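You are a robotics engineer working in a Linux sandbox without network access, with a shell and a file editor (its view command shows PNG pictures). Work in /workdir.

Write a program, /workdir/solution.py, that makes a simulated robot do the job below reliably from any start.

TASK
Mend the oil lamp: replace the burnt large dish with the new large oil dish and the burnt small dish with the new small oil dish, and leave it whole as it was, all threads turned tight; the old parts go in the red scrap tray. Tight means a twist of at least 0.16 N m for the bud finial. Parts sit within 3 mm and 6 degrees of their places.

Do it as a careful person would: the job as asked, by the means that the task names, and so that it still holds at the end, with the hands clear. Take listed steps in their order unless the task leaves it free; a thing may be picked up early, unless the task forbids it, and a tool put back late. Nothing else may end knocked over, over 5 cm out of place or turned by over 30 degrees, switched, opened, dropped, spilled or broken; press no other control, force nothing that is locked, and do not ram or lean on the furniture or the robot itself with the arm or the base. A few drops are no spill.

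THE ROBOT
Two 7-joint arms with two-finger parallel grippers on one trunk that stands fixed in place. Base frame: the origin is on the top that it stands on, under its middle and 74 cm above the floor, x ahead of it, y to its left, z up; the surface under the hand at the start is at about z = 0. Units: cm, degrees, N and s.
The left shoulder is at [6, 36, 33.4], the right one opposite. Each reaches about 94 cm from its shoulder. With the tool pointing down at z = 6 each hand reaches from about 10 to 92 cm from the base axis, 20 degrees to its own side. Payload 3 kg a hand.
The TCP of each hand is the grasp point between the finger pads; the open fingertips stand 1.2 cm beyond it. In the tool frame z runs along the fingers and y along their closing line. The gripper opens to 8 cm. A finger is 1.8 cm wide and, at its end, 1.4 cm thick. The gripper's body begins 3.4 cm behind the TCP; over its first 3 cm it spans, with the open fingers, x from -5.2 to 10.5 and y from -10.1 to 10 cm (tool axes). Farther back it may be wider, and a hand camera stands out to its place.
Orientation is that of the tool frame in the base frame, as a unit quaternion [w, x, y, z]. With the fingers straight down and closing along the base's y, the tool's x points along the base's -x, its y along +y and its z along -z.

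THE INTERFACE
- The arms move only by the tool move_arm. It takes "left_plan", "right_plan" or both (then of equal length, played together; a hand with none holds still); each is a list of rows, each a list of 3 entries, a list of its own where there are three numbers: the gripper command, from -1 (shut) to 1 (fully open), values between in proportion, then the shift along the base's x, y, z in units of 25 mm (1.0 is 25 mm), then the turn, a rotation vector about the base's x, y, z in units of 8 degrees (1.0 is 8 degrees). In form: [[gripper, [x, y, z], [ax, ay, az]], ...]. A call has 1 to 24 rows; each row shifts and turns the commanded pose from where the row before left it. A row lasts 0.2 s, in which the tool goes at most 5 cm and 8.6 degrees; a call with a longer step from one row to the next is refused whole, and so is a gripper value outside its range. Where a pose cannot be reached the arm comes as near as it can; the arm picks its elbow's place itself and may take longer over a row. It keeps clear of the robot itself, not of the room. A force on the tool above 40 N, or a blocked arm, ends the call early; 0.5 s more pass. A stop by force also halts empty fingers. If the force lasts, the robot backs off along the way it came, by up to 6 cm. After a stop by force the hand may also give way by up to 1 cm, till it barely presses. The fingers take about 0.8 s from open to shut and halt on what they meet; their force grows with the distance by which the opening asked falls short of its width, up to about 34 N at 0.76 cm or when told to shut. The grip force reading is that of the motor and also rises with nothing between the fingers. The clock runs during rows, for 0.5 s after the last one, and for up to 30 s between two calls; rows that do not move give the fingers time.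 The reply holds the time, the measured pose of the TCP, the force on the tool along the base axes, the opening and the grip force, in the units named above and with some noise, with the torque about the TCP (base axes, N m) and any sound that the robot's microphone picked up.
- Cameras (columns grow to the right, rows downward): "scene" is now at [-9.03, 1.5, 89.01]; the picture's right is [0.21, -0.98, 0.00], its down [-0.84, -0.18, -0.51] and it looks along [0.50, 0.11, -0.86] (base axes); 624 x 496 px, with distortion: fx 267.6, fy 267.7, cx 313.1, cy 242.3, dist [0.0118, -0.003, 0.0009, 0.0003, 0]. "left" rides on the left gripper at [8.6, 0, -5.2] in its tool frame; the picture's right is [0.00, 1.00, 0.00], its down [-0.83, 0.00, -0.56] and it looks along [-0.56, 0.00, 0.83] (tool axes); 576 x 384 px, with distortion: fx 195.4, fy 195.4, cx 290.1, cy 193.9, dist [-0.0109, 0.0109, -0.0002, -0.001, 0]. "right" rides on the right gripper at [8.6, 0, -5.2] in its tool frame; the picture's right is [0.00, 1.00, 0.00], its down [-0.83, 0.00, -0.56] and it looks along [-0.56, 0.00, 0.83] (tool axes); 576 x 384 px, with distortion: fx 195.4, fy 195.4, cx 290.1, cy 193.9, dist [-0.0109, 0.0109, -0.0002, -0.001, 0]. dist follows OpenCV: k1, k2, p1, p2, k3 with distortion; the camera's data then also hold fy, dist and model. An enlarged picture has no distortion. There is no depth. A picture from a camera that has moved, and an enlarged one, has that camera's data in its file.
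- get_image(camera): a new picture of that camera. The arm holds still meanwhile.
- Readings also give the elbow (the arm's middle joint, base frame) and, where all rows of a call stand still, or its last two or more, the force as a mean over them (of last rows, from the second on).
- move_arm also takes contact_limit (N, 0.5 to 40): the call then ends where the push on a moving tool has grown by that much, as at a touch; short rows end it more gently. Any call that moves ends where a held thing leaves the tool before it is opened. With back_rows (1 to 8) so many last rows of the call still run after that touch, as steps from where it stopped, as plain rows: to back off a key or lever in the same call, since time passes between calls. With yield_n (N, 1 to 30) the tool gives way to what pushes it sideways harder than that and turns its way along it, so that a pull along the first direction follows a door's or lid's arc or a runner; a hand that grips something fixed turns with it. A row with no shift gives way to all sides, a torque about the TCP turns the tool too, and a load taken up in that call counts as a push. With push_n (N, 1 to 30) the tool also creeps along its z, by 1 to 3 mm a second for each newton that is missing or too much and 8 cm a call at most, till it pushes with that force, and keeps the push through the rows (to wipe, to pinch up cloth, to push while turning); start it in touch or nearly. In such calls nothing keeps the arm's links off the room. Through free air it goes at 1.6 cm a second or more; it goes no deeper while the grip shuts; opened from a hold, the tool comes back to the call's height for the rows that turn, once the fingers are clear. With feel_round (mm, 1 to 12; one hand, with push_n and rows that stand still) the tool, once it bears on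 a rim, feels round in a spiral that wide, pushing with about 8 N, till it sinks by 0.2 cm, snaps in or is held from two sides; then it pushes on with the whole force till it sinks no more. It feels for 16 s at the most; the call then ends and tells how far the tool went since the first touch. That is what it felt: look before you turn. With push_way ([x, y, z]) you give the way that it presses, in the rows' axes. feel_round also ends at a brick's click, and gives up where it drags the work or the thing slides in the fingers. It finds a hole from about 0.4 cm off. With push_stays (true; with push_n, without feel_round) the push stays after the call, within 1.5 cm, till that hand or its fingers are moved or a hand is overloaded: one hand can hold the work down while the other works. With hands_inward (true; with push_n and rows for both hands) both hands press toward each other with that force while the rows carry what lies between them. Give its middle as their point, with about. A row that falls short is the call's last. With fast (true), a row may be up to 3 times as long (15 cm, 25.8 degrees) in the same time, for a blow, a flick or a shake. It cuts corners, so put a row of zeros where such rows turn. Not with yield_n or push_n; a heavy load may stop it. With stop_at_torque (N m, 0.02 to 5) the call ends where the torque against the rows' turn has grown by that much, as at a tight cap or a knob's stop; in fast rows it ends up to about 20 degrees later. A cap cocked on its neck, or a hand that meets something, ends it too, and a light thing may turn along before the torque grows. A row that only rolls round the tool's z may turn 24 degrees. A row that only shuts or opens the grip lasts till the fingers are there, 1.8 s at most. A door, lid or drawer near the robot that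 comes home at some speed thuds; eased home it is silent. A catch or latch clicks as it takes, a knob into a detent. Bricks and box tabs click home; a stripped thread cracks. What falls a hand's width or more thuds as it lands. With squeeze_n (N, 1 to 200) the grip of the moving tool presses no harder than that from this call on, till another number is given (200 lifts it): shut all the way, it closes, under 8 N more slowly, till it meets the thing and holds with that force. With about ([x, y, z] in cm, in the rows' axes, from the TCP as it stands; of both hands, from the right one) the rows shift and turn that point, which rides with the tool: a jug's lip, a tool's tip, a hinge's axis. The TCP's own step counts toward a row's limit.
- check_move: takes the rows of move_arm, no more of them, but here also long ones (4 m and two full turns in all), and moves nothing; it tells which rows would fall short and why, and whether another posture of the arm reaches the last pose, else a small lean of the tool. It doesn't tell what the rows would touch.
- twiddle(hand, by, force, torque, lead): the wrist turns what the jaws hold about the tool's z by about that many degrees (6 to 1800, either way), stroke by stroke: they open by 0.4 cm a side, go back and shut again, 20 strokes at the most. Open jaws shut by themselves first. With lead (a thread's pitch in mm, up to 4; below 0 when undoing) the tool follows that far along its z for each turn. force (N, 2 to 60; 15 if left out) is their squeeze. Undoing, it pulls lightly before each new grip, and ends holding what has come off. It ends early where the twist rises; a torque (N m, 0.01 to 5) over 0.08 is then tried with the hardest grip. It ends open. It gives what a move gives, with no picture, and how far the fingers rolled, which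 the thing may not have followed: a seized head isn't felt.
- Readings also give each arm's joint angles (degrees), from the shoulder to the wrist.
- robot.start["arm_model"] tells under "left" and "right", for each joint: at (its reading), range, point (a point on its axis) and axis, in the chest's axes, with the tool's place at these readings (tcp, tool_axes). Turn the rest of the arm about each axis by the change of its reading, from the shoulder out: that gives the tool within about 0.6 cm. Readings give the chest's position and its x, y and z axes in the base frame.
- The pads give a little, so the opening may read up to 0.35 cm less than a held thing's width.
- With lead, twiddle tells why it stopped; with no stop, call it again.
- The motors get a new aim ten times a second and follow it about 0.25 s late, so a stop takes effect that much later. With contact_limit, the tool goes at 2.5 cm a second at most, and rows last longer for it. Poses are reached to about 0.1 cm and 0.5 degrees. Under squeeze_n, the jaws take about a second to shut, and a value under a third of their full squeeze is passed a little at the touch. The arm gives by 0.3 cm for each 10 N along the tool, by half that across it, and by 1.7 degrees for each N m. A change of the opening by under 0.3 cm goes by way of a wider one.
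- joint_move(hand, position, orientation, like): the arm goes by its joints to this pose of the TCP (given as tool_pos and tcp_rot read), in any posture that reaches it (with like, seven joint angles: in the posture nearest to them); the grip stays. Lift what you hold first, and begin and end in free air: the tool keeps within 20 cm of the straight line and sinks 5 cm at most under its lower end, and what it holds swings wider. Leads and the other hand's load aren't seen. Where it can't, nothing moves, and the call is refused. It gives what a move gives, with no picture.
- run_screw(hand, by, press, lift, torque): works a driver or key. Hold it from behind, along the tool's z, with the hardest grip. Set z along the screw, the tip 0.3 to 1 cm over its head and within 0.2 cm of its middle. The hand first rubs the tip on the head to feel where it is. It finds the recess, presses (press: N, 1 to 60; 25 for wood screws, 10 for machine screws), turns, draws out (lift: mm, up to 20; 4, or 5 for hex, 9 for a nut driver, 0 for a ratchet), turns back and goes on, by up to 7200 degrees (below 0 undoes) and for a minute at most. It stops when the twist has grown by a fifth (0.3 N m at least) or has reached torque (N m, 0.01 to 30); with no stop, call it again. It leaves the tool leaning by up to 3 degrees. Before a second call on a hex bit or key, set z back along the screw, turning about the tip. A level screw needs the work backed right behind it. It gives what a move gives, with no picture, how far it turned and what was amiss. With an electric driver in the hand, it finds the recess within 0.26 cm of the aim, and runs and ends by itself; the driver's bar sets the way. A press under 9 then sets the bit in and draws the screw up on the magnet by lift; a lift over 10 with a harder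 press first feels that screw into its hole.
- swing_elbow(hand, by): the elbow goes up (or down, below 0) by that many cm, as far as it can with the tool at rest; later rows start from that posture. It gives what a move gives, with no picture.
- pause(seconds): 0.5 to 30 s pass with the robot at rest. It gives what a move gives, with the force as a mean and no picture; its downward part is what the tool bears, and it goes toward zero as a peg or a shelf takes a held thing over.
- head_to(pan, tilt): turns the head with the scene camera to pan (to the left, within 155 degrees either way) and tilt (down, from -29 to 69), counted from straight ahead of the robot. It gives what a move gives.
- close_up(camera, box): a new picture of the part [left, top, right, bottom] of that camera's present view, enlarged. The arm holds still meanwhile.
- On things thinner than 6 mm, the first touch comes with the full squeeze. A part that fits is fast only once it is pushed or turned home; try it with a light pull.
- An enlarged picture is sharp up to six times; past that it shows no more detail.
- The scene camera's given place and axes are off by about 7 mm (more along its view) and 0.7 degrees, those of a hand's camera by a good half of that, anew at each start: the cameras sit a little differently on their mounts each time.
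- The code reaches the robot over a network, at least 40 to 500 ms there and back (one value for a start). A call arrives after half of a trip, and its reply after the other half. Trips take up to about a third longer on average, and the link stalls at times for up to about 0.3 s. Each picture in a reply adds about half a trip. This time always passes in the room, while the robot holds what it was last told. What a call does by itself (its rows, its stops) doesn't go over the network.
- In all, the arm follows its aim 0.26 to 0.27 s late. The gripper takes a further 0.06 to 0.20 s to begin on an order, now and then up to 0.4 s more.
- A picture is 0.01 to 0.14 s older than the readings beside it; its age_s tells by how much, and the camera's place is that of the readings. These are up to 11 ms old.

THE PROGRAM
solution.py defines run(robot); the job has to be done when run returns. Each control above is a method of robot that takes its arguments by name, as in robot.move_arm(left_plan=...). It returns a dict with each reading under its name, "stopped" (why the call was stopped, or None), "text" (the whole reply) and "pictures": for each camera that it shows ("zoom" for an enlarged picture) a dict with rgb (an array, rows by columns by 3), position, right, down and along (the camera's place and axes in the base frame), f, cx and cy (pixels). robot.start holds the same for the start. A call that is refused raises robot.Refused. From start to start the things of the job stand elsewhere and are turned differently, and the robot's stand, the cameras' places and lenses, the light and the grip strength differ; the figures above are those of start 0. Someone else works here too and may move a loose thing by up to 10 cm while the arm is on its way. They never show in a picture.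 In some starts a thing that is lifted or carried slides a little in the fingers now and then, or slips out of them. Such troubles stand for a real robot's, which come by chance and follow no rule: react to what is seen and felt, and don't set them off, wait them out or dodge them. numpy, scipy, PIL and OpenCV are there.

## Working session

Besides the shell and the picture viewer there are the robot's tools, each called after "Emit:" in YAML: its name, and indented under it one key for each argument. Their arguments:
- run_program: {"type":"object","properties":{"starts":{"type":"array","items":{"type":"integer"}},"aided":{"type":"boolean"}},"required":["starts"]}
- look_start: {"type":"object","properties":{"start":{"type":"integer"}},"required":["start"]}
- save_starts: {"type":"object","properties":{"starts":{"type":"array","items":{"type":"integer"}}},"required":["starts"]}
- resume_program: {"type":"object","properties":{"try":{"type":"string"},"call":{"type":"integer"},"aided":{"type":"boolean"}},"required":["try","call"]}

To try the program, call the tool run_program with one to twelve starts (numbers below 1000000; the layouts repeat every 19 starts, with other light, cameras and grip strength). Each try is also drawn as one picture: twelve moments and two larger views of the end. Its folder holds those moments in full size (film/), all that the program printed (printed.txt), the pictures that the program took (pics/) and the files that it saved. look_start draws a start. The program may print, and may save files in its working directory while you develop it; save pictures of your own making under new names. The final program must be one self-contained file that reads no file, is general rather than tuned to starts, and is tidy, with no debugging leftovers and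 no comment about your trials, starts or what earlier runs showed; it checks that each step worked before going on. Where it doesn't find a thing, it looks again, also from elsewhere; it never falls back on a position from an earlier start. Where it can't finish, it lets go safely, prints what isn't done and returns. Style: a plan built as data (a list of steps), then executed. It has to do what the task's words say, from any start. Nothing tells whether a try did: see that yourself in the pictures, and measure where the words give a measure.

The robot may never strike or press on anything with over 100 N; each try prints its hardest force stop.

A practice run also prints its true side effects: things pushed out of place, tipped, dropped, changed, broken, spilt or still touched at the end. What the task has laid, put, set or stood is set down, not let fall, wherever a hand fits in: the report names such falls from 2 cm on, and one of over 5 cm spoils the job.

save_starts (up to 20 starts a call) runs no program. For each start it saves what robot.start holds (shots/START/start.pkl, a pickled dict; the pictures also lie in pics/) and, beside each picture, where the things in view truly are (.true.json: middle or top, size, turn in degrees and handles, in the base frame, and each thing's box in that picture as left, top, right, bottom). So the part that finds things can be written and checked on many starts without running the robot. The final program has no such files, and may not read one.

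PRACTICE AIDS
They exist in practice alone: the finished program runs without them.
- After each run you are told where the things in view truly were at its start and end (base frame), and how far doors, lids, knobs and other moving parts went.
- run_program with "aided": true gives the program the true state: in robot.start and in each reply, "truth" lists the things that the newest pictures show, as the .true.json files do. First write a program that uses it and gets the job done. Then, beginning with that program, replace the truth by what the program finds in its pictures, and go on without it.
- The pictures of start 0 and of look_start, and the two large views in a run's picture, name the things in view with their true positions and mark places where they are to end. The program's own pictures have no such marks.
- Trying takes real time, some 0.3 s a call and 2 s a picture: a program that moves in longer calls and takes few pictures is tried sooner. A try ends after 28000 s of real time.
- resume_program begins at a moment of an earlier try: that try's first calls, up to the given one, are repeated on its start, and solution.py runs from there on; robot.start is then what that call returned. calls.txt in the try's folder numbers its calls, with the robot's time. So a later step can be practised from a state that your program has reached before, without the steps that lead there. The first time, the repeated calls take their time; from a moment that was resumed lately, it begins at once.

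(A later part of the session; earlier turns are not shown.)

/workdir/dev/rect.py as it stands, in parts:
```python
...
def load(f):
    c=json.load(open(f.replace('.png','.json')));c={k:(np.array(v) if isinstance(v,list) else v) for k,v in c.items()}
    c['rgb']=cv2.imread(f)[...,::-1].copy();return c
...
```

```bash
cd /workdir; cat dev/p5_job.py; cat dev/p4_aided.py dev/x_common.py dev/x_tail.py
```

```text
# ---------------------------------------------------------------- the job

class Job:
    def __init__(self, robot):
        self.robot = robot
        self.arms = [Arm(robot, "left"), Arm(robot, "right")]
        self.eyes = {arm: Eye(robot, arm) for arm in self.arms}
        self.parts = {part.name: part for part in lamp_parts()}
        self.foot = self.parts["foot"]
        self.room = Room(self.arms, list(self.parts.values()))
        self.spouts = None
        self.spots = None
        self.scene_error = np.zeros(3)

    # ------------------------------------------------------------ getting about

    def stack(self):
        return [part for part in self.room.parts if part.place == "lamp"]

    def travel_to(self, arm, goal, insist=True):
        way = self.room.route(arm, goal)
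        if way is None and insist:
            self.make_way_for(arm, [arm.aim[:3, 3], goal[:3, 3]])
            way = self.room.route(arm, goal)
        if way is None:
            raise Trouble(f"no clear way for the {arm.name} hand")
        stopped = arm.follow(way + [goal])
        if stopped:
            raise Trouble(f"the {arm.name} hand was stopped on its way: {stopped}")

    def resting_pose(self, idle, places):
        """How an arm keeps out of the way while the other works at these places: pose, balls, shoulder's way."""
        worker = self.room.other(idle)
        shoulder, outward = idle.chain.shoulder * [1, 1, 0], -idle.chain.sense
        places = np.array([*places, (places[0] + worker.chain.shoulder + X * 40) / 2]) * [1, 1, 0]
        nearest = min(places - shoulder, key=length)
        facing = bearing(nearest) + outward * 20 if length(nearest) < 27 else None
        work = np.array([upright(place + Z * z) @ FINGERS_DOWN for place in places for z in (5, 14, 22)])
        links, ease, _ = worker.chain.solve(work)
        busy = np.vstack([links[ease > -90].reshape(-1, 4),
                          [(*place[:2], z, 5.0) for place in places for z in (26, 33, 40, 47)]])
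        poses = np.array([upright(shoulder + ring(reach, z, outward * heading), outward * heading) @ FINGERS_DOWN
                          for reach, z in ((42, 36), (36, 36), (31, 42))
                          for heading in range(-30, 81, 10)])
        links, ease, _ = idle.chain.solve(poses, facing)
        usable = (ease > 0) & (self.room.comfort(idle, poses, idle=np.array([[0, 0, -99.0, 0]])) > 0)
        balls = np.concatenate([links, placed_balls(poses, tool_balls(idle.width))], 1)
        poses, balls = np.concatenate([[idle.aim], poses[usable]]), np.concatenate([[idle.balls()], balls[usable]])
        marks = (np.minimum(gap_between(balls[:, len(SHOULDER_BALLS):], busy), 20)
                 - 0.04 * length(poses[:, :3, 3] - idle.aim[:3, 3]))
        marks[0] += 2 if idle.aim[2, 3] > 30 and facing is None else -99
        return poses[marks.argmax()], balls[marks.argmax()], facing

    def make_way_for(self, arm, places):
        idle = self.room.other(arm)
        pose, _, facing = self.resting_pose(idle, places)
        if not np.allclose(pose, idle.aim, atol=0.5):
            self.travel_to(idle, pose, False)
        if facing is not None:
            idle.face(facing)

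    # ------------------------------------------------------------ looking round

    def robot_balls(self):
        columns = [(*arm.chain.shoulder[:2], z, 8.0) for arm in self.arms for z in (4, 14, 24)]
        return np.vstack([arm.balls() for arm in self.arms] + [columns]) + [0, 0, 0, 2.5]

    def overview(self):
        picture = Picture(self.robot.get_image(camera="scene")["pictures"]["scene"])
        picture.camera[:3, 3] -= self.scene_error
        return picture.sort_colours(self.robot_balls())

    def hand_view(self, arm):
        return self.eyes[arm].wide().sort_colours(self.robot_balls())

    def views(self):
        """Pictures of the table, one after the other: from the head, then from the hands at many places."""
        yield self.overview()
        for heading, facing in ((35, 180), (0, 180), (-35, 0), (-35, 180), (-65, 90), (10, 0)):
            for arm in self.arms:
                outward = -arm.chain.sense
                place = arm.chain.shoulder * [1, 1, 0] + ring(40, 36, outward * heading)
                pose = upright(place, outward * (heading - facing)) @ FINGERS_DOWN
                if arm.load is None and self.room.comfort(arm, [pose])[0] > 0 and self.room.route(arm, pose):
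                    self.travel_to(arm, pose)
                    yield self.hand_view(arm)

    def on_open_table(self, points):
        free = np.all([points @ way < distance - 4 for way, distance in self.room.walls], 0)
        if self.room.leaflet is not None:
            x, y, _ = carry(inverse(self.room.leaflet), points).T
            free &= (x < -LEAFLET_HALF_DEPTH) | (np.abs(y) > LEAFLET_HALF_WIDTH)
        return free

    def note_walls(self, picture):
        found = spot_wall(picture)
        if found:
            way, distance, end = found
            side = np.cross(way, Z)
            known = [arm.pose[:3, 3] @ side + 14 for arm in self.arms] + [far for _, far in self.room.walls[1:]]
            self.room.walls = [(way, distance), (side, max(end + 5, *known))]

    def survey(self):
        """Draw the arms back and find the walls, the leaflet, the tray, the lamp and the new dishes."""
        room = self.room
        self.note_walls(Picture(self.robot.start["pictures"]["scene"]).sort_colours(self.robot_balls()))
        for arm in self.arms:
            arm.grip = 0.0
            self.travel_to(arm, self.resting_pose(arm, [(x, 0, 0) for x in (25, 45, 65)])[0])
        wanted = {"leaflet": (leaflet_pattern(), span(70, 5), 0.55), "tray": (tray_pattern(), range(0, 180, 10), 0.4),
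                  "lamp": (lamp_pattern(), [0], 0.65)}
        wanted.update({part.name: (dish_pattern(part.shape.rim, "brass"), [0], 0.82)
                       for part in room.parts if part.place == "table"})
        found, from_head, pictures = {}, [], []
        for picture in self.views():
            pictures.append(picture)
            if picture.tool is None or not room.walls:
                self.note_walls(picture)
            for name, (pattern, yaws, enough) in wanted.items():
                if name not in found and room.walls:
                    score, pose = spot_pattern(picture, pattern, yaws, None if name == "leaflet" else self.on_open_table)
                    if score > enough:
                        found[name] = pose
                        from_head += [name] * (picture.tool is None)
                room.leaflet = found.get("leaflet")
            if len(found) == len(wanted):
                break
        else:
            raise Trouble("not found: " + ", ".join(sorted(set(wanted) - set(found))))
        self.note_places(found)
        self.measure_lamp()
        if "lamp" in from_head:
            error = found["lamp"][:3, 3] - self.foot.pose[:3, 3]
            self.scene_error = error * (length(error) < 4)
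        del found["lamp"]
        self.note_places({name: shift(-self.scene_error * (name in from_head)) @ pose for name, pose in found.items()})
        spots = grid(np.arange(9, 66, 3), np.arange(-69, 61, 3), [0])
        around = spots[:, None] + np.vstack([ring(3, 0, ROUND), ring(8, 0, ROUND)])
        bare = np.any([picture.colour_at("wood", around) > 0 for picture in pictures], 0).mean(1) > 0.9
        self.spots = spots[bare & self.on_open_table(spots)]

    def note_places(self, found):
        self.room.leaflet, self.room.tray = found["leaflet"], found["tray"]
        for part in self.room.parts:
            if part.name in found:
                part.pose = found[part.name]
            elif "lamp" in found:
                part.pose = raised(found["lamp"], part.seat)

    def spin_range(self, arm, point, opening, ignored, idle=None):
        """The widest range of spins, as (least, most, mark), through which the tool can turn at a point."""
        middle = bearing(point - arm.chain.shoulder) - arm.chain.sense * arm.chain.limits[6].mean()
        spins = middle + span(140, 5)
        marks = self.room.comfort(arm, [upright(point, spin) @ FINGERS_DOWN for spin in spins], opening, ignored, idle)
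        runs, count = ndimage.label(marks > 0)
        if not count:
            return middle, middle, -1.0
        longest = runs == np.bincount(runs)[1:].argmax() + 1
        return spins[longest][0], spins[longest][-1], marks[longest].max()

    def screwing_arm(self):
        """The arm that has the most room to turn the finial."""
        point = self.foot.pose[:3, 3] + Z * (self.parts["finial"].seat + FINIAL.grip[1])

        def room_to_turn(arm):
            idle = self.resting_pose(self.room.other(arm), [point])[1]
            least, most, mark = self.spin_range(arm, point, FINIAL.opening, self.stack(), idle)
            return (most - least) * min(mark, 1.0) + (arm.name == "right")
        return max(self.arms, key=room_to_turn)

    def calibrate(self, arm, parts):
        """Learn how a hand's camera really sits, by looking at the same parts from three sides."""
        eye = self.eyes[arm]
        top = max(part.pose[2, 3] + part.shape.bulk[-1][1] for part in parts)
        above = parts[0].pose[:3, 3] * [1, 1, 0] + Z * (top + 5)
        best = -1.0, None
        for point in above + np.vstack([np.zeros(3)] + [ring(aside, 0, ROUND[::2]) for aside in (3, 6, 9)]):
            least, most, _ = self.spin_range(arm, point, arm.width, ())
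            if most - least > best[0]:
                best = most - least, (point, least, most)
            if most - least >= 170:
                break
        point, least, most = best[1]
        half = min(90, (most - least) / 2)
        now = arm.chain.spin(arm.aim)
        middle = np.clip(now + half * np.sign((least + most) / 2 - now), least + half, most - half)
        half *= 1 if now < middle else -1
        pictures = []
        for lift, spin in ((9, middle - half), (0, middle - half), (0, middle), (0, middle + half)):
            self.travel_to(arm, upright(point + Z * lift, spin) @ FINGERS_DOWN)
            arm.rest()
            pictures.append(eye.close_view(parts))
        eye.calibrate(pictures, parts)

    def measure_lamp(self):
        arm = self.screwing_arm()
        self.make_way_for(arm, [self.foot.pose[:3, 3]])
        self.calibrate(arm, self.stack())
        self.spouts = bearing(self.parts["burnt large dish"].pose[:3, 0])

    # ------------------------------------------------------------ choosing hand, grip and place

    def lift_for(self, pose):
        """How far a part is lifted from a pose, or held over it: clear of the rod, if it is on the lamp."""
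        return max(5.0, ROD_TOP + 2.0 - pose[2, 3]) if pose[2, 3] > 3 else 5.0

    def work_marks(self, arm, part, poses, tools, idle=None):
        """Marks for tool poses that take or set a part at the given poses (all at one height)."""
        ignored = [part] + (self.stack() if poses[0][2, 3] > 3 else [])
        above = shift(Z * self.lift_for(poses[0])) @ tools
        marks = self.room.comfort(arm, np.concatenate([tools, above]), part.shape.opening, ignored, idle)
        return marks.reshape(2, -1).min(0)

    def free_spots(self, part):
        """Bare places on the table, each with its distance from whatever else is there."""
        room = self.room.clearance(np.insert(self.spots + Z, 3, part.shape.bulk[0][0], 1)[:, None], [part])
        room = np.min([room, length(self.spots - self.foot.pose[:3, 3]) - 13]
                      + [length(self.spots - arm.chain.shoulder * [1, 1, 0]) - 22 for arm in self.arms], 0)
        return self.spots[room > 2], room[room > 2]

    def targets(self, part, destination):
        """Poses in which a part may be left at a destination, each with how welcome it is."""
        if destination == "lamp":
            yaws = self.spouts + SPOUT_SPACING * np.arange(5) if part.shape.rim else ROUND
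            return np.array([upright(self.foot.pose[:3, 3] + Z * part.seat, yaw) for yaw in yaws]), np.zeros(len(yaws))
        if destination == "tray":
            radius = part.shape.bulk[0][0]
            half_x, half_y = TRAY_HALF - radius - 1.0
            places = carry(self.room.tray, grid(np.linspace(-half_x, half_x, 3), [-half_y, half_y], [TRAY_FLOOR]))
            gaps = np.full(len(places), 2.0)
            for other in self.room.parts:
                if other.place == "tray" and other is not part:
                    gaps = length(places - other.pose[:3, 3]) - radius - other.shape.bulk[0][0]
            places, welcome = places[gaps > 0.2], np.minimum(gaps[gaps > 0.2], 2) / 4
        else:
            places, room = self.free_spots(part)
            welcome = np.minimum(room, 11) / 4 - length(places - self.foot.pose[:3, 3]) / 30
        yaws = np.arange(0, 360, 15 if destination == "tray" else 45)
        return np.array([upright(place, yaw) for place in places for yaw in yaws]), np.repeat(welcome, len(yaws))

    def goal_place(self, destination):
        return (self.room.tray if destination == "tray" else self.foot.pose)[:3, 3]

    def choose(self, part, destination):
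        """How to move a part: (arm, grip, poses to leave it in, their welcome, where that is).

        Where no hand can both take it and bring it there, it is left where another grip can go on.
        """
        poses, welcome = self.targets(part, destination)
        if not len(poses):
            raise Trouble(f"there is no room for the {part.name}")
        ways = []
        for arm in self.arms:
            idle = self.resting_pose(self.room.other(arm), [part.pose[:3, 3], self.goal_place(destination)])[1]
            for family in grips(part.shape):
                taking = self.work_marks(arm, part, [part.pose], part.pose @ family, idle)
                setting = self.work_marks(arm, part, poses, poses @ family[0], idle)
                if part.shape is FINIAL and destination == "lamp" and arm is not self.screwing_arm():
                    setting[:] = -1
                turning = np.abs(arm.chain.spin(part.pose @ family) - arm.chain.spin(arm.aim))
                grip = family[(np.minimum(taking, 2) - turning / 400).argmax()]
                ways.append((arm, grip, taking.max(), setting.max(), idle))
        arm, grip, taking, setting, _ = max(ways, key=lambda way: min(*way[2:4], 1.5) + self.eyes[way[0]].calibrated / 2)
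        if min(taking, setting) > 0.15:
            return arm, grip, destination, None
        places, room = self.free_spots(part)
        tools = np.array([upright(place, yaw) for place in places for yaw in ROUND])
        marks = [self.work_marks(way[0], part, tools, tools @ way[1], way[4]).reshape(len(places), -1) for way in ways]
        best = 0.0, None
        for first, first_marks in zip(ways, marks):
            for second, second_marks in zip(ways, marks):
                any_yaw = np.min([np.roll(second_marks, k, 1) for k in range(4)], 0).max(1)
                mark = np.minimum(np.minimum(first_marks.max(1), any_yaw), min(first[2], second[3], 1.5))
< truncated 88 characters > - part.pose[:3, 3]) / 400, 0)
                if len(mark) and mark.max() > best[0]:
                    best = mark.max(), (first[0], first[1], "table", places[mark.argmax()])
        if best[1] is None:
            raise Trouble(f"no hand can bring the {part.name} to the {destination}")
        return best[1]

    def choose_target(self, arm, destination, spot):
        part = arm.load
        if spot is None:
            poses, welcome = self.targets(part, destination)
        else:
            poses, welcome = np.array([upright(spot, yaw) for yaw in ROUND]), 0.0
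        if not len(poses):
            raise Trouble(f"there is no room for the {part.name}")
        tools = poses @ inverse(arm.hold)
        marks = self.work_marks(arm, part, poses, tools)
        if marks.max() < -0.2:
            raise Trouble(f"the {arm.name} hand cannot set the {part.name} down at the {destination}")
        turning = np.abs(arm.chain.spin(tools) - arm.chain.spin(arm.aim))
        merit = np.minimum(marks, 2) + np.minimum(marks, 0.5) * 20 + welcome - turning / 400
        for _ in range(6):
            best = merit.argmax()
            if self.room.route(arm, raised(tools[best], self.lift_for(poses[best]))):
                break
            merit[length(tools[:, :3, 3] - tools[best, :3, 3]) < 4] -= 5
        return poses[best]

    # ------------------------------------------------------------ taking and setting down

    def look(self, arm, parts):
        self.eyes[arm].measure(parts, self.room)

    def take(self, arm, part, grip):
        shape, lift = part.shape, self.lift_for(part.pose)
        arm.grip = shape.opening / 4 - 1
        self.travel_to(arm, raised(part.pose @ grip, lift))
        self.look(arm, self.stack() if part.place == "lamp" else [part])
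        tool = part.pose @ grip
        near = tool @ shift([0, 0, -2.2])
        arm.follow(line(arm.aim, near, 2.0) + [near])
        stopped = arm.go(tool, 0.5, contact_limit=5)
        if stopped:
            raise Trouble(stopped)
        arm.settle(tool, 0.06)
        arm.set_jaws(0)
        if abs(arm.width - shape.thickness) > 0.25:
            raise Trouble("missed")
        arm.load, arm.hold, part.place = part, inverse(arm.pose) @ part.pose, "hand"
        stopped = arm.go(raised(arm.aim, lift), 1.0)
        if stopped:
            raise Trouble(stopped)
        self.look(arm, [part])

    def lower(self, arm, tool, slow=0.5):
        """Bring a load down to the height of a tool pose, giving way sideways. Return how far above it stays."""
        height = tool[2, 3]
        for _ in range(8):
            before = arm.pose[2, 3]
            levels, level = [], before
            while level > height - 0.3:
                level -= 0.45 if height + 0.7 < level < before - slow else 0.12
                levels.append(level)
            stopped = arm.follow([raised(arm.aim, level - before) for level in levels], contact_limit=3)
            show(arm, f'lower {arm.pose[2,3]-height:.2f}', stopped)  # DEV
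            if not stopped or arm.pose[2, 3] < height + 0.2:
                break
            arm.rest(3)
            push = arm.force * [1, 1, 0]
            if length(push) > 1.0:
                arm.go(shift(unit(push) * (0.03 + length(push) / 70)) @ arm.aim)
            elif arm.pose[2, 3] > before - 0.05:
                break
        return arm.pose[2, 3] - height

    def let_go(self, arm, place):
        part = arm.load
        part.pose, part.place, arm.load = arm.pose @ arm.hold, place, None
        arm.aim = arm.pose
        above = raised(arm.aim, self.lift_for(part.pose))
        arm.set_jaws(part.shape.opening)
        back = arm.aim @ shift([0, 0, -2.2])
        arm.follow(line(arm.aim, back, 0.8) + line(back, above, 2.0) + [above])

    def put(self, arm, destination, spot):
        part = arm.load
        pose = self.choose_target(arm, destination, spot)
        if destination == "tray":
            self.travel_to(arm, raised(pose, 14) @ inverse(arm.hold))
            self.eyes[arm].measure_tray(self.room)
            pose = self.choose_target(arm, destination, spot)
        self.travel_to(arm, raised(pose, self.lift_for(pose)) @ inverse(arm.hold))
        if destination == "lamp":
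            self.look(arm, self.stack() + [part])
            pose[:2, 3] = self.foot.pose[:2, 3]
            tool = pose @ inverse(arm.hold)
            over = raised(tool, ROD_TOP + 0.25 - part.seat)
            arm.go(over)
            arm.rest(1)
            arm.settle(over, 0.04)
            if part.shape is FINIAL:
                gap = self.lower(arm, raised(tool, 0.5), 0.8)
                self.screw_on(arm)
            else:
                gap = self.lower(arm, tool, 0.8)
        else:
            tool = pose @ inverse(arm.hold)
            gap = self.lower(arm, tool, -0.1)
        if gap > 0.3:
            raise Trouble(f"not seated {gap}")
        self.let_go(arm, destination)
        self.look(arm, self.stack() if destination == "lamp" else [part])

    def move(self, name, destination):
        part = self.parts[name]
        while part.place != destination:
            arm = next((arm for arm in self.arms if arm.load is part), None)
            stop, spot = destination, None
            if arm is None:
                arm, grip, stop, spot = self.choose(part, destination)
                print(name, arm.name, stop, spot)  # DEV
                self.make_way_for(arm, [part.pose[:3, 3], self.goal_place(stop) if spot is None else spot])
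                if not self.eyes[arm].calibrated:
                    self.calibrate(arm, self.stack() if part.place == "lamp" else [part])
                    continue
                if not part.measured:
                    self.travel_to(arm, raised(part.pose @ grip, 8))
                    self.look(arm, [part])
                    continue
                self.take(arm, part, grip)
            self.put(arm, stop, spot)

    # ------------------------------------------------------------ the thread

    def strokes(self, arm):
        """The tool's pose on the finial, and the least and most spin of a stroke."""
        point = self.foot.pose[:3, 3] + Z * (self.parts["finial"].seat + FINIAL.grip[1])
        least, most, _ = self.spin_range(arm, point, FINIAL.opening, self.stack())
        stroke = (most - least) // 45 * 45
        if stroke < 45:
            raise Trouble("there is no room to turn the finial")
        print('stroke', stroke)  # DEV
        return (least + most - stroke) / 2, (least + most + stroke) / 2

    def roll_to(self, arm, spin, pace=23.0, rise=0.0, **options):
        start, change = arm.aim, spin - arm.chain.spin(arm.aim)
        count = int(abs(change) / pace) + 1
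        return arm.follow([raised(start, rise * k / count) @ turn(Z, -change * k / count)
                           for k in range(1, count + 1)], **options)

    def grip_finial(self, arm, spin, rise):
        """Turn the open hand back to a spin and shut it on the finial, which stands rise over its seat."""
        point = self.foot.pose[:3, 3] + Z * (self.parts["finial"].seat + FINIAL.grip[1] + rise)
        self.roll_to(arm, spin)
        arm.settle(upright(point, spin) @ FINGERS_DOWN, 0.1)
        arm.aim = arm.pose
        arm.set_jaws(0)

    def unscrew(self):
        finial, arm = self.parts["finial"], self.screwing_arm()
        self.make_way_for(arm, [self.foot.pose[:3, 3]])
        least, most = self.strokes(arm)
        arm.grip = FINIAL.opening / 4 - 1
        self.travel_to(arm, upright(finial.pose[:3, 3] + Z * (FINIAL.grip[1] + 5), least) @ FINGERS_DOWN)
        self.look(arm, self.stack())
        arm.go(upright(finial.pose[:3, 3] + Z * FINIAL.grip[1], least) @ FINGERS_DOWN, 0.5, contact_limit=5)
        lead = THREAD_PITCH * (most - least) / 360
        for rise in np.arange(0, 1.2, lead):
            self.grip_finial(arm, least, rise)
            stopped = self.roll_to(arm, most, 20, lead)
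            show(arm, f'undo {rise:.2f}', stopped)  # DEV
            if rise + lead > 0.45:
                hold = inverse(arm.pose) @ raised(finial.pose, rise + lead)
                pose = arm.aim
                stopped = arm.go(raised(arm.aim, 0.6), 0.1, contact_limit=3.5)
                show(arm, 'pull', stopped)  # DEV
                if not stopped:
                    break
                arm.go(pose)
            arm.set_jaws(3.4)
        arm.load, arm.hold, finial.place = finial, hold, "hand"
        arm.go(raised(arm.aim, 4), 1.0)
        self.look(arm, [finial])

    def screw_on(self, arm):
        least, most = self.strokes(arm)
        lead = THREAD_PITCH * (most - least) / 360
        rise = 0.62
        for _ in range(int(1.0 / lead) + 2):
            turned = THREAD_PITCH * (arm.chain.spin(arm.aim) - least) / 360
            stopped = self.roll_to(arm, least, 20, -turned, stop_at_torque=0.12)
            show(arm, f'do {rise:.2f}', stopped)  # DEV
            if stopped:
                break
            rise = max(0.0, rise - turned)
            arm.set_jaws(3.4)
            self.grip_finial(arm, most, rise)
        reply = arm.read(self.robot.twiddle(hand=arm.name, by=90, force=30, torque=0.28, lead=1))
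        print(reply['text'][reply['text'].index('head pan'):])  # DEV
        show(arm, 'twiddled')  # DEV


PLAN = [
    ("find the lamp, the new dishes and the tray", Job.survey, ()),
    ("unscrew the finial", Job.unscrew, ()),
    ("stand the finial aside", Job.move, ("finial", "table")),
    ("put the burnt small dish in the tray", Job.move, ("burnt small dish", "tray")),
    ("stand the stem aside", Job.move, ("stem", "table")),
    ("put the burnt large dish in the tray", Job.move, ("burnt large dish", "tray")),
    ("fit the new large dish", Job.move, ("new large dish", "lamp")),
    ("fit the stem", Job.move, ("stem", "lamp")),
    ("fit the new small dish", Job.move, ("new small dish", "lamp")),
    ("screw the finial on tight", Job.move, ("finial", "lamp")),
]


def run(robot):
    job = Job(robot)
    for title, action, arguments in PLAN:
        print('==', title, job.arms[0].clock, job.arms[1].clock)  # DEV
        action(job, *arguments)
import pickle
class Eye:
    n=0
    def __init__(self,robot,arm):
        self.robot,self.arm=robot,arm
        self.given=inverse(arm.pose)@camera_pose(robot.start['pictures'][arm.name])
        self.lens=Picture(robot.start['pictures'][arm.name]);self.calibrated=False
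    def wide(self):
        self.reply=self.robot.get_image(camera=self.arm.name)
        p=Picture(self.reply['pictures'][self.arm.name]);p.tool=self.arm.pose;self.dump('wide',[]);return p
    def dump(self,kind,parts):
        Eye.n+=1
        if ('mock' in vars(self.robot)): return
        d=dict(kind=kind,hand=self.arm.name,given=self.given,width=self.arm.width,truth=truth(self.reply),pic=list(self.reply['pictures'].values())[0],parts=[(p.name,p.place,p.pose) for p in parts])
        pickle.dump(d,open(f'v{Eye.n:03d}.pkl','wb'))
    def close_view(self,parts,kind='cal'):
        arm=self.arm
        if arm.load: arm.load.pose=arm.pose@arm.hold
        pts=np.vstack([carry(p.pose,ring(r+(.5 if p.measured else 2),z,ROUND)) for p in parts for r,h in p.shape.bulk for z in (0,h)])
        px=self.lens.project(pts,arm.pose@self.given)
        lo,hi=px.min(0).clip(0),np.minimum(px.max(0),self.lens.size)
        half=np.clip(((hi-lo)/self.lens.size).max()*1.05,1/6,1)*self.lens.size/2
        mid=np.clip((lo+hi)/2,half,self.lens.size-half)
        self.reply=self.robot.close_up(camera=arm.name,box=[int(round(v)) for v in (*(mid-half),*(mid+half))])
        self.dump(kind,parts)
        return self.reply
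    def apply(self,reply,parts):
        if ('mock' in vars(self.robot)):
            for p in parts:
                if not p.measured: p.pose=hub(self.robot.mock[NAMES[p.name]])
                p.measured=True
            return
        T=truth(reply)
        for p in parts:
            t=T.get(NAMES[p.name])
            if t is None: print('   not seen',p.name);continue
            P=hub(t);P[2,3]=t['centre'][2]-t['size'][2]/2
            d=P[:3,3]-p.pose[:3,3];yaw=bearing(p.pose[:3,0]);dy=wrap(bearing(P[:3,0])-yaw,72) if p.shape.rim else 0
            if length(d)>.15 or t['tilt']>1 or abs(dy)>2: print('   off',p.name,p.place,d,'tilt',t['tilt'],'yaw',round(dy))
            p.pose=upright(P[:3,3],yaw+dy);p.measured=True
            if p.place=='hand': self.arm.hold=inverse(self.arm.pose)@p.pose
    def measure(self,parts,room): self.apply(self.close_view(parts,'look'),parts)
    def calibrate(self,pics,parts): self.apply(pics[-1],parts);self.calibrated=True
    def measure_tray(self,room):
        self.wide();t=(self.robot.mock if ('mock' in vars(self.robot)) else truth(self.reply)).get('red scrap tray')
        if t: room.tray=upright(t['centre'][:2],t['yaw'])
np.set_printoptions(suppress=True,precision=2,linewidth=200)
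def truth(r): return {t['name']:t for t in r['truth']}
def brief(r,*names):
    t=truth(r);print('   TRUE',{k:(v['centre'],v['yaw'],v['tilt']) for k,v in t.items() if 'centre' in v and any(n in k for n in names)})
def hub(t):
    k=.33 if 'large' in t['name'] else .22 if 'small' in t['name'] else 0
    c=np.array(t['centre'])-ring(k,0,t['yaw']-90);c[2]=t['foot_top_z'][0];return upright(c,t['yaw']-90)
def show(A,tag='',st=None):
    d,w=difference(A.aim,A.pose)
    print(tag,A.pose[:3,3],'err',d,w.round(1),'F',A.force,'M',A.moment,'w',A.width,A.angles.round().astype(int),(st or '')[:70])
def rimg(r,h,az,side,tilt=25):
    return turn(Z,az)@shift([r,0,h])@turn(Y,tilt)@turn(Z,90*side)@FINGERS_DOWN
def sweep(A,goal):
    s0,s1=A.chain.spin(A.aim),A.chain.spin(goal)
    a=A.aim@turn(Z,s0);b=goal@turn(Z,s1);d,w=difference(a,b)
    n=int(max(length(d)/4,(length(w)+abs(s1-s0))/8))+1
    P=[nudged(a,d*k/n,w*k/n)@turn(Z,-(s0+(s1-s0)*k/n)) for k in range(1,n+1)]
    e=A.chain.solve(np.array(P))[1]
    assert e[2:].min(initial=0)>-8,e
    st=A.follow(P+[goal]);assert not st,st
def zoom(A,p,radius):
    c=carry(A.pose,np.array([[8.6,0,-5.2]]))[0]; M=A.pose[:3,:3]@np.array([[0,1,0],[-.8274,0,-.5617],[-.5617,0,.8274]]).T
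    v=M.T@(np.array(p)-c)
    u=195.4*v[:2]/v[2]+[290,194]
    h=min(192,max(32,195.4*radius/v[2]));w=h*1.5
    u=np.clip(u,[w,h],[576-w,384-h])
    return A.robot.close_up(camera=A.name,box=[int(u[0]-w),int(u[1]-h),int(u[0]+w),int(u[1]+h)])
NAMES={'foot':'oil lamp foot','stem':'lamp stem','finial':'bud finial','new large dish':'large oil dish','new small dish':'small oil dish','burnt large dish':'burnt large dish','burnt small dish':'burnt small dish'}

_run=run
def run(robot):
    import contextlib,traceback
    with open('log.txt','w',buffering=1) as f, contextlib.redirect_stdout(f):
        try: _run(robot)
        except Exception: traceback.print_exc(file=f)
    L=open('log.txt').read().strip().split('\n')
    print(([l for l in L if l.startswith('==')] or [''])[-1][:60],'/',L[-1][:150])
```

```bash
cd /workdir; python3 - <<'E'
import pickle,glob,json,numpy as np
for f in sorted(glob.glob('runs/016_start2/v*.pkl')):
    d=pickle.load(open(f,'rb'))
    print(f[-7:-4],d['kind'],d['hand'][0],round(d['pic']['f']),d['pic']['rgb'].shape[:2],[(n[:11],p[0]) for n,p,_ in d['parts']][-2:])
d=pickle.load(open('runs/016_start2/v002.pkl','rb'))
for k,v in d['truth'].items(): print(v)
print({k:v for k,v in d['pic'].items() if k!='rgb'})
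z=[]
for f in sorted(glob.glob('shots/*/pics/*scene.true.json')):
    t=json.load(open(f)); t=t if isinstance(t,list) else t.get('things',t)
    z+=[(x['name'],tuple(x['size']),x['foot_top_z'][0]) for x in t if 'size' in x and 'foot_top_z' in x]
import collections;print(collections.Counter(z))
E
ls runs; ls runs/016_start*/v*.pkl | wc -l
```

```text
001 cal r 550 (384, 576) [('burnt small', 'l'), ('finial', 'l')]
002 cal r 384 (384, 576) [('burnt small', 'l'), ('finial', 'l')]
003 cal r 382 (384, 576) [('burnt small', 'l'), ('finial', 'l')]
004 cal r 382 (384, 576) [('burnt small', 'l'), ('finial', 'l')]
005 look r 398 (384, 576) [('burnt small', 'l'), ('finial', 'l')]
006 look r 441 (384, 576) [('finial', 'h')]
007 look r 734 (384, 576) [('finial', 't')]
008 look r 417 (384, 576) [('stem', 'l'), ('burnt small', 'l')]
009 look r 420 (384, 576) [('burnt small', 'h')]
010 wide r 195 (384, 576) []
011 look r 534 (384, 576) [('burnt small', 't')]
012 look r 479 (384, 576) [('burnt large', 'l'), ('stem', 'l')]
013 look r 478 (384, 576) [('stem', 'h')]
014 look r 769 (384, 576) [('stem', 't')]
015 look r 484 (384, 576) [('foot', 'l'), ('burnt large', 'l')]
016 look r 322 (384, 576) [('burnt large', 'h')]
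017 wide r 195 (384, 576) []
018 look r 411 (384, 576) [('burnt large', 't')]
019 cal l 391 (384, 576) [('new large d', 't')]
020 cal l 270 (384, 576) [('new large d', 't')]
021 cal l 337 (384, 576) [('new large d', 't')]
022 cal l 404 (384, 576) [('new large d', 't')]
023 look l 413 (384, 576) [('new large d', 't')]
024 look l 334 (384, 576) [('new large d', 'h')]
025 look l 304 (384, 576) [('foot', 'l'), ('new large d', 'h')]
026 look l 486 (384, 576) [('foot', 'l'), ('new large d', 'l')]
027 look r 769 (384, 576) [('stem', 't')]
028 look r 474 (384, 576) [('stem', 'h')]
029 look r 263 (384, 576) [('new large d', 'l'), ('stem', 'h')]
030 look r 489 (384, 576) [('stem', 'l'), ('new large d', 'l')]
031 look l 484 (384, 576) [('new small d', 't')]
032 look l 553 (384, 576) [('new small d', 't')]
033 look l 427 (384, 576) [('new small d', 'h')]
034 look l 307 (384, 576) [('new large d', 'l'), ('new small d', 'h')]
035 look l 413 (384, 576) [('new large d', 'l'), ('new small d', 'l')]
036 look r 754 (384, 576) [('finial', 't')]
037 look r 445 (384, 576) [('finial', 'h')]
038 look r 245 (384, 576) [('new small d', 'l'), ('finial', 'h')]
039 look r 394 (384, 576) [('new large d', 'l'), ('new small d', 'l')]
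{'name': 'oil lamp foot', 'centre': [40.6, -15.1, 5.7], 'size': [12.0, 12.0, 11.4], 'yaw': -34.0, 'tilt': 0, 'foot_top_z': [0.0, 11.4]}
{'name': 'large oil dish', 'centre': [13.6, -16.1, 1.0], 'size': [12.3, 12.3, 2.0], 'yaw': -161.0, 'tilt': 0, 'foot_top_z': [0.0, 2.0]}
{'name': 'lamp stem', 'centre': [40.6, -15.1, 7.5], 'size': [3.0, 3.0, 5.6], 'yaw': -34.0, 'tilt': 0, 'foot_top_z': [4.7, 10.3]}
{'name': 'small oil dish', 'centre': [27.9, 9.1, 1.0], 'size': [8.9, 8.9, 2.0], 'yaw': 124.0, 'tilt': 0, 'foot_top_z': [0.0, 2.0]}
{'name': 'bud finial', 'centre': [40.6, -15.1, 13.5], 'size': [2.5, 2.5, 5.8], 'yaw': -34.0, 'tilt': 0, 'foot_top_z': [10.6, 16.4]}
{'name': 'burnt large dish', 'centre': [40.4, -15.4, 5.4], 'size': [12.3, 12.3, 2.0], 'yaw': -34.0, 'tilt': 0, 'foot_top_z': [4.4, 6.4]}
{'name': 'burnt small dish', 'centre': [40.5, -15.3, 11.3], 'size': [8.9, 8.9, 2.0], 'yaw': -34.0, 'tilt': 0, 'foot_top_z': [10.3, 12.3]}
{'name': 'scrap', 'top': [56.6, -36.8, 0.4], 'size': [19.4, 25.4], 'yaw': -45.0}
{'name': 'leaflet', 'centre': [62.6, 3.4, 13.3], 'size': [42.0, 19.3, 26.5], 'yaw': -45.0, 'tilt': 0, 'foot_top_z': [0.0, 26.5]}
{'name': 'red scrap tray', 'centre': [56.6, -36.8, 1.1], 'size': [20.0, 26.0, 2.2], 'yaw': -45.0, 'tilt': 0, 'foot_top_z': [0.0, 2.2]}
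{'position': array([ 33.27, -14.54,  26.58]), 'right': array([ 1.8e-03,  1.0e+00, -8.0e-04]), 'down': array([ 0.8247, -0.001 ,  0.5656]), 'along': array([ 0.5656, -0.0016, -0.8247]), 'f': 383.8, 'cx': 288.4, 'cy': 269.3, 'age_s': 0.018}
Counter({('oil lamp foot', (12.0, 12.0, 11.4), 0.0): 38, ('large oil dish', (12.3, 12.3, 2.0), 0.0): 38, ('small oil dish', (8.9, 8.9, 2.0), 0.0): 38, ('bud finial', (2.5, 2.5, 5.8), 10.6): 38, ('burnt large dish', (12.3, 12.3, 2.0), 4.4): 38, ('burnt small dish', (8.9, 8.9, 2.0), 10.3): 38, ('leaflet', (42.0, 19.3, 26.5), 0.0): 38, ('red scrap tray', (20.0, 26.0, 2.2), 0.0): 33, ('lamp stem', (3.0, 3.0, 5.6), 4.7): 30})
002_start7
003_start7
004_start7
005_start1
006_start1
007_start1
008_start1
009_start1
010_start1
012_start15
012_start16
012_start18
013_start16
014_start16
015_start0
015_start10
015_start11
015_start12
015_start15
015_start16
015_start2
015_start3
015_start4
015_start5
015_start6
015_start9
016_start0
016_start12
016_start15
016_start16
016_start2
016_start4
016_start5
016_start9
214
```

```bash
cd /workdir; cat > dev/vv.py <<'E'
import pickle,sys,numpy as np,cv2
from PIL import Image
run=sys.argv[1];cols=int(sys.argv[2]);s=float(sys.argv[3])
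ims=[cv2.resize(pickle.load(open(f'runs/{run}/v{int(n):03d}.pkl','rb'))['pic']['rgb'],None,fx=s,fy=s,interpolation=cv2.INTER_CUBIC) for n in sys.argv[4:]]
while len(ims)%cols: ims.append(ims[0]*0)
Image.fromarray(np.vstack([np.hstack(ims[i:i+cols]) for i in range(0,len(ims),cols)])).save('pics/m.png')
E
python3 dev/vv.py 016_start2 2 1.6 7 14 25 26 37 28
```

```text
(no output)
```

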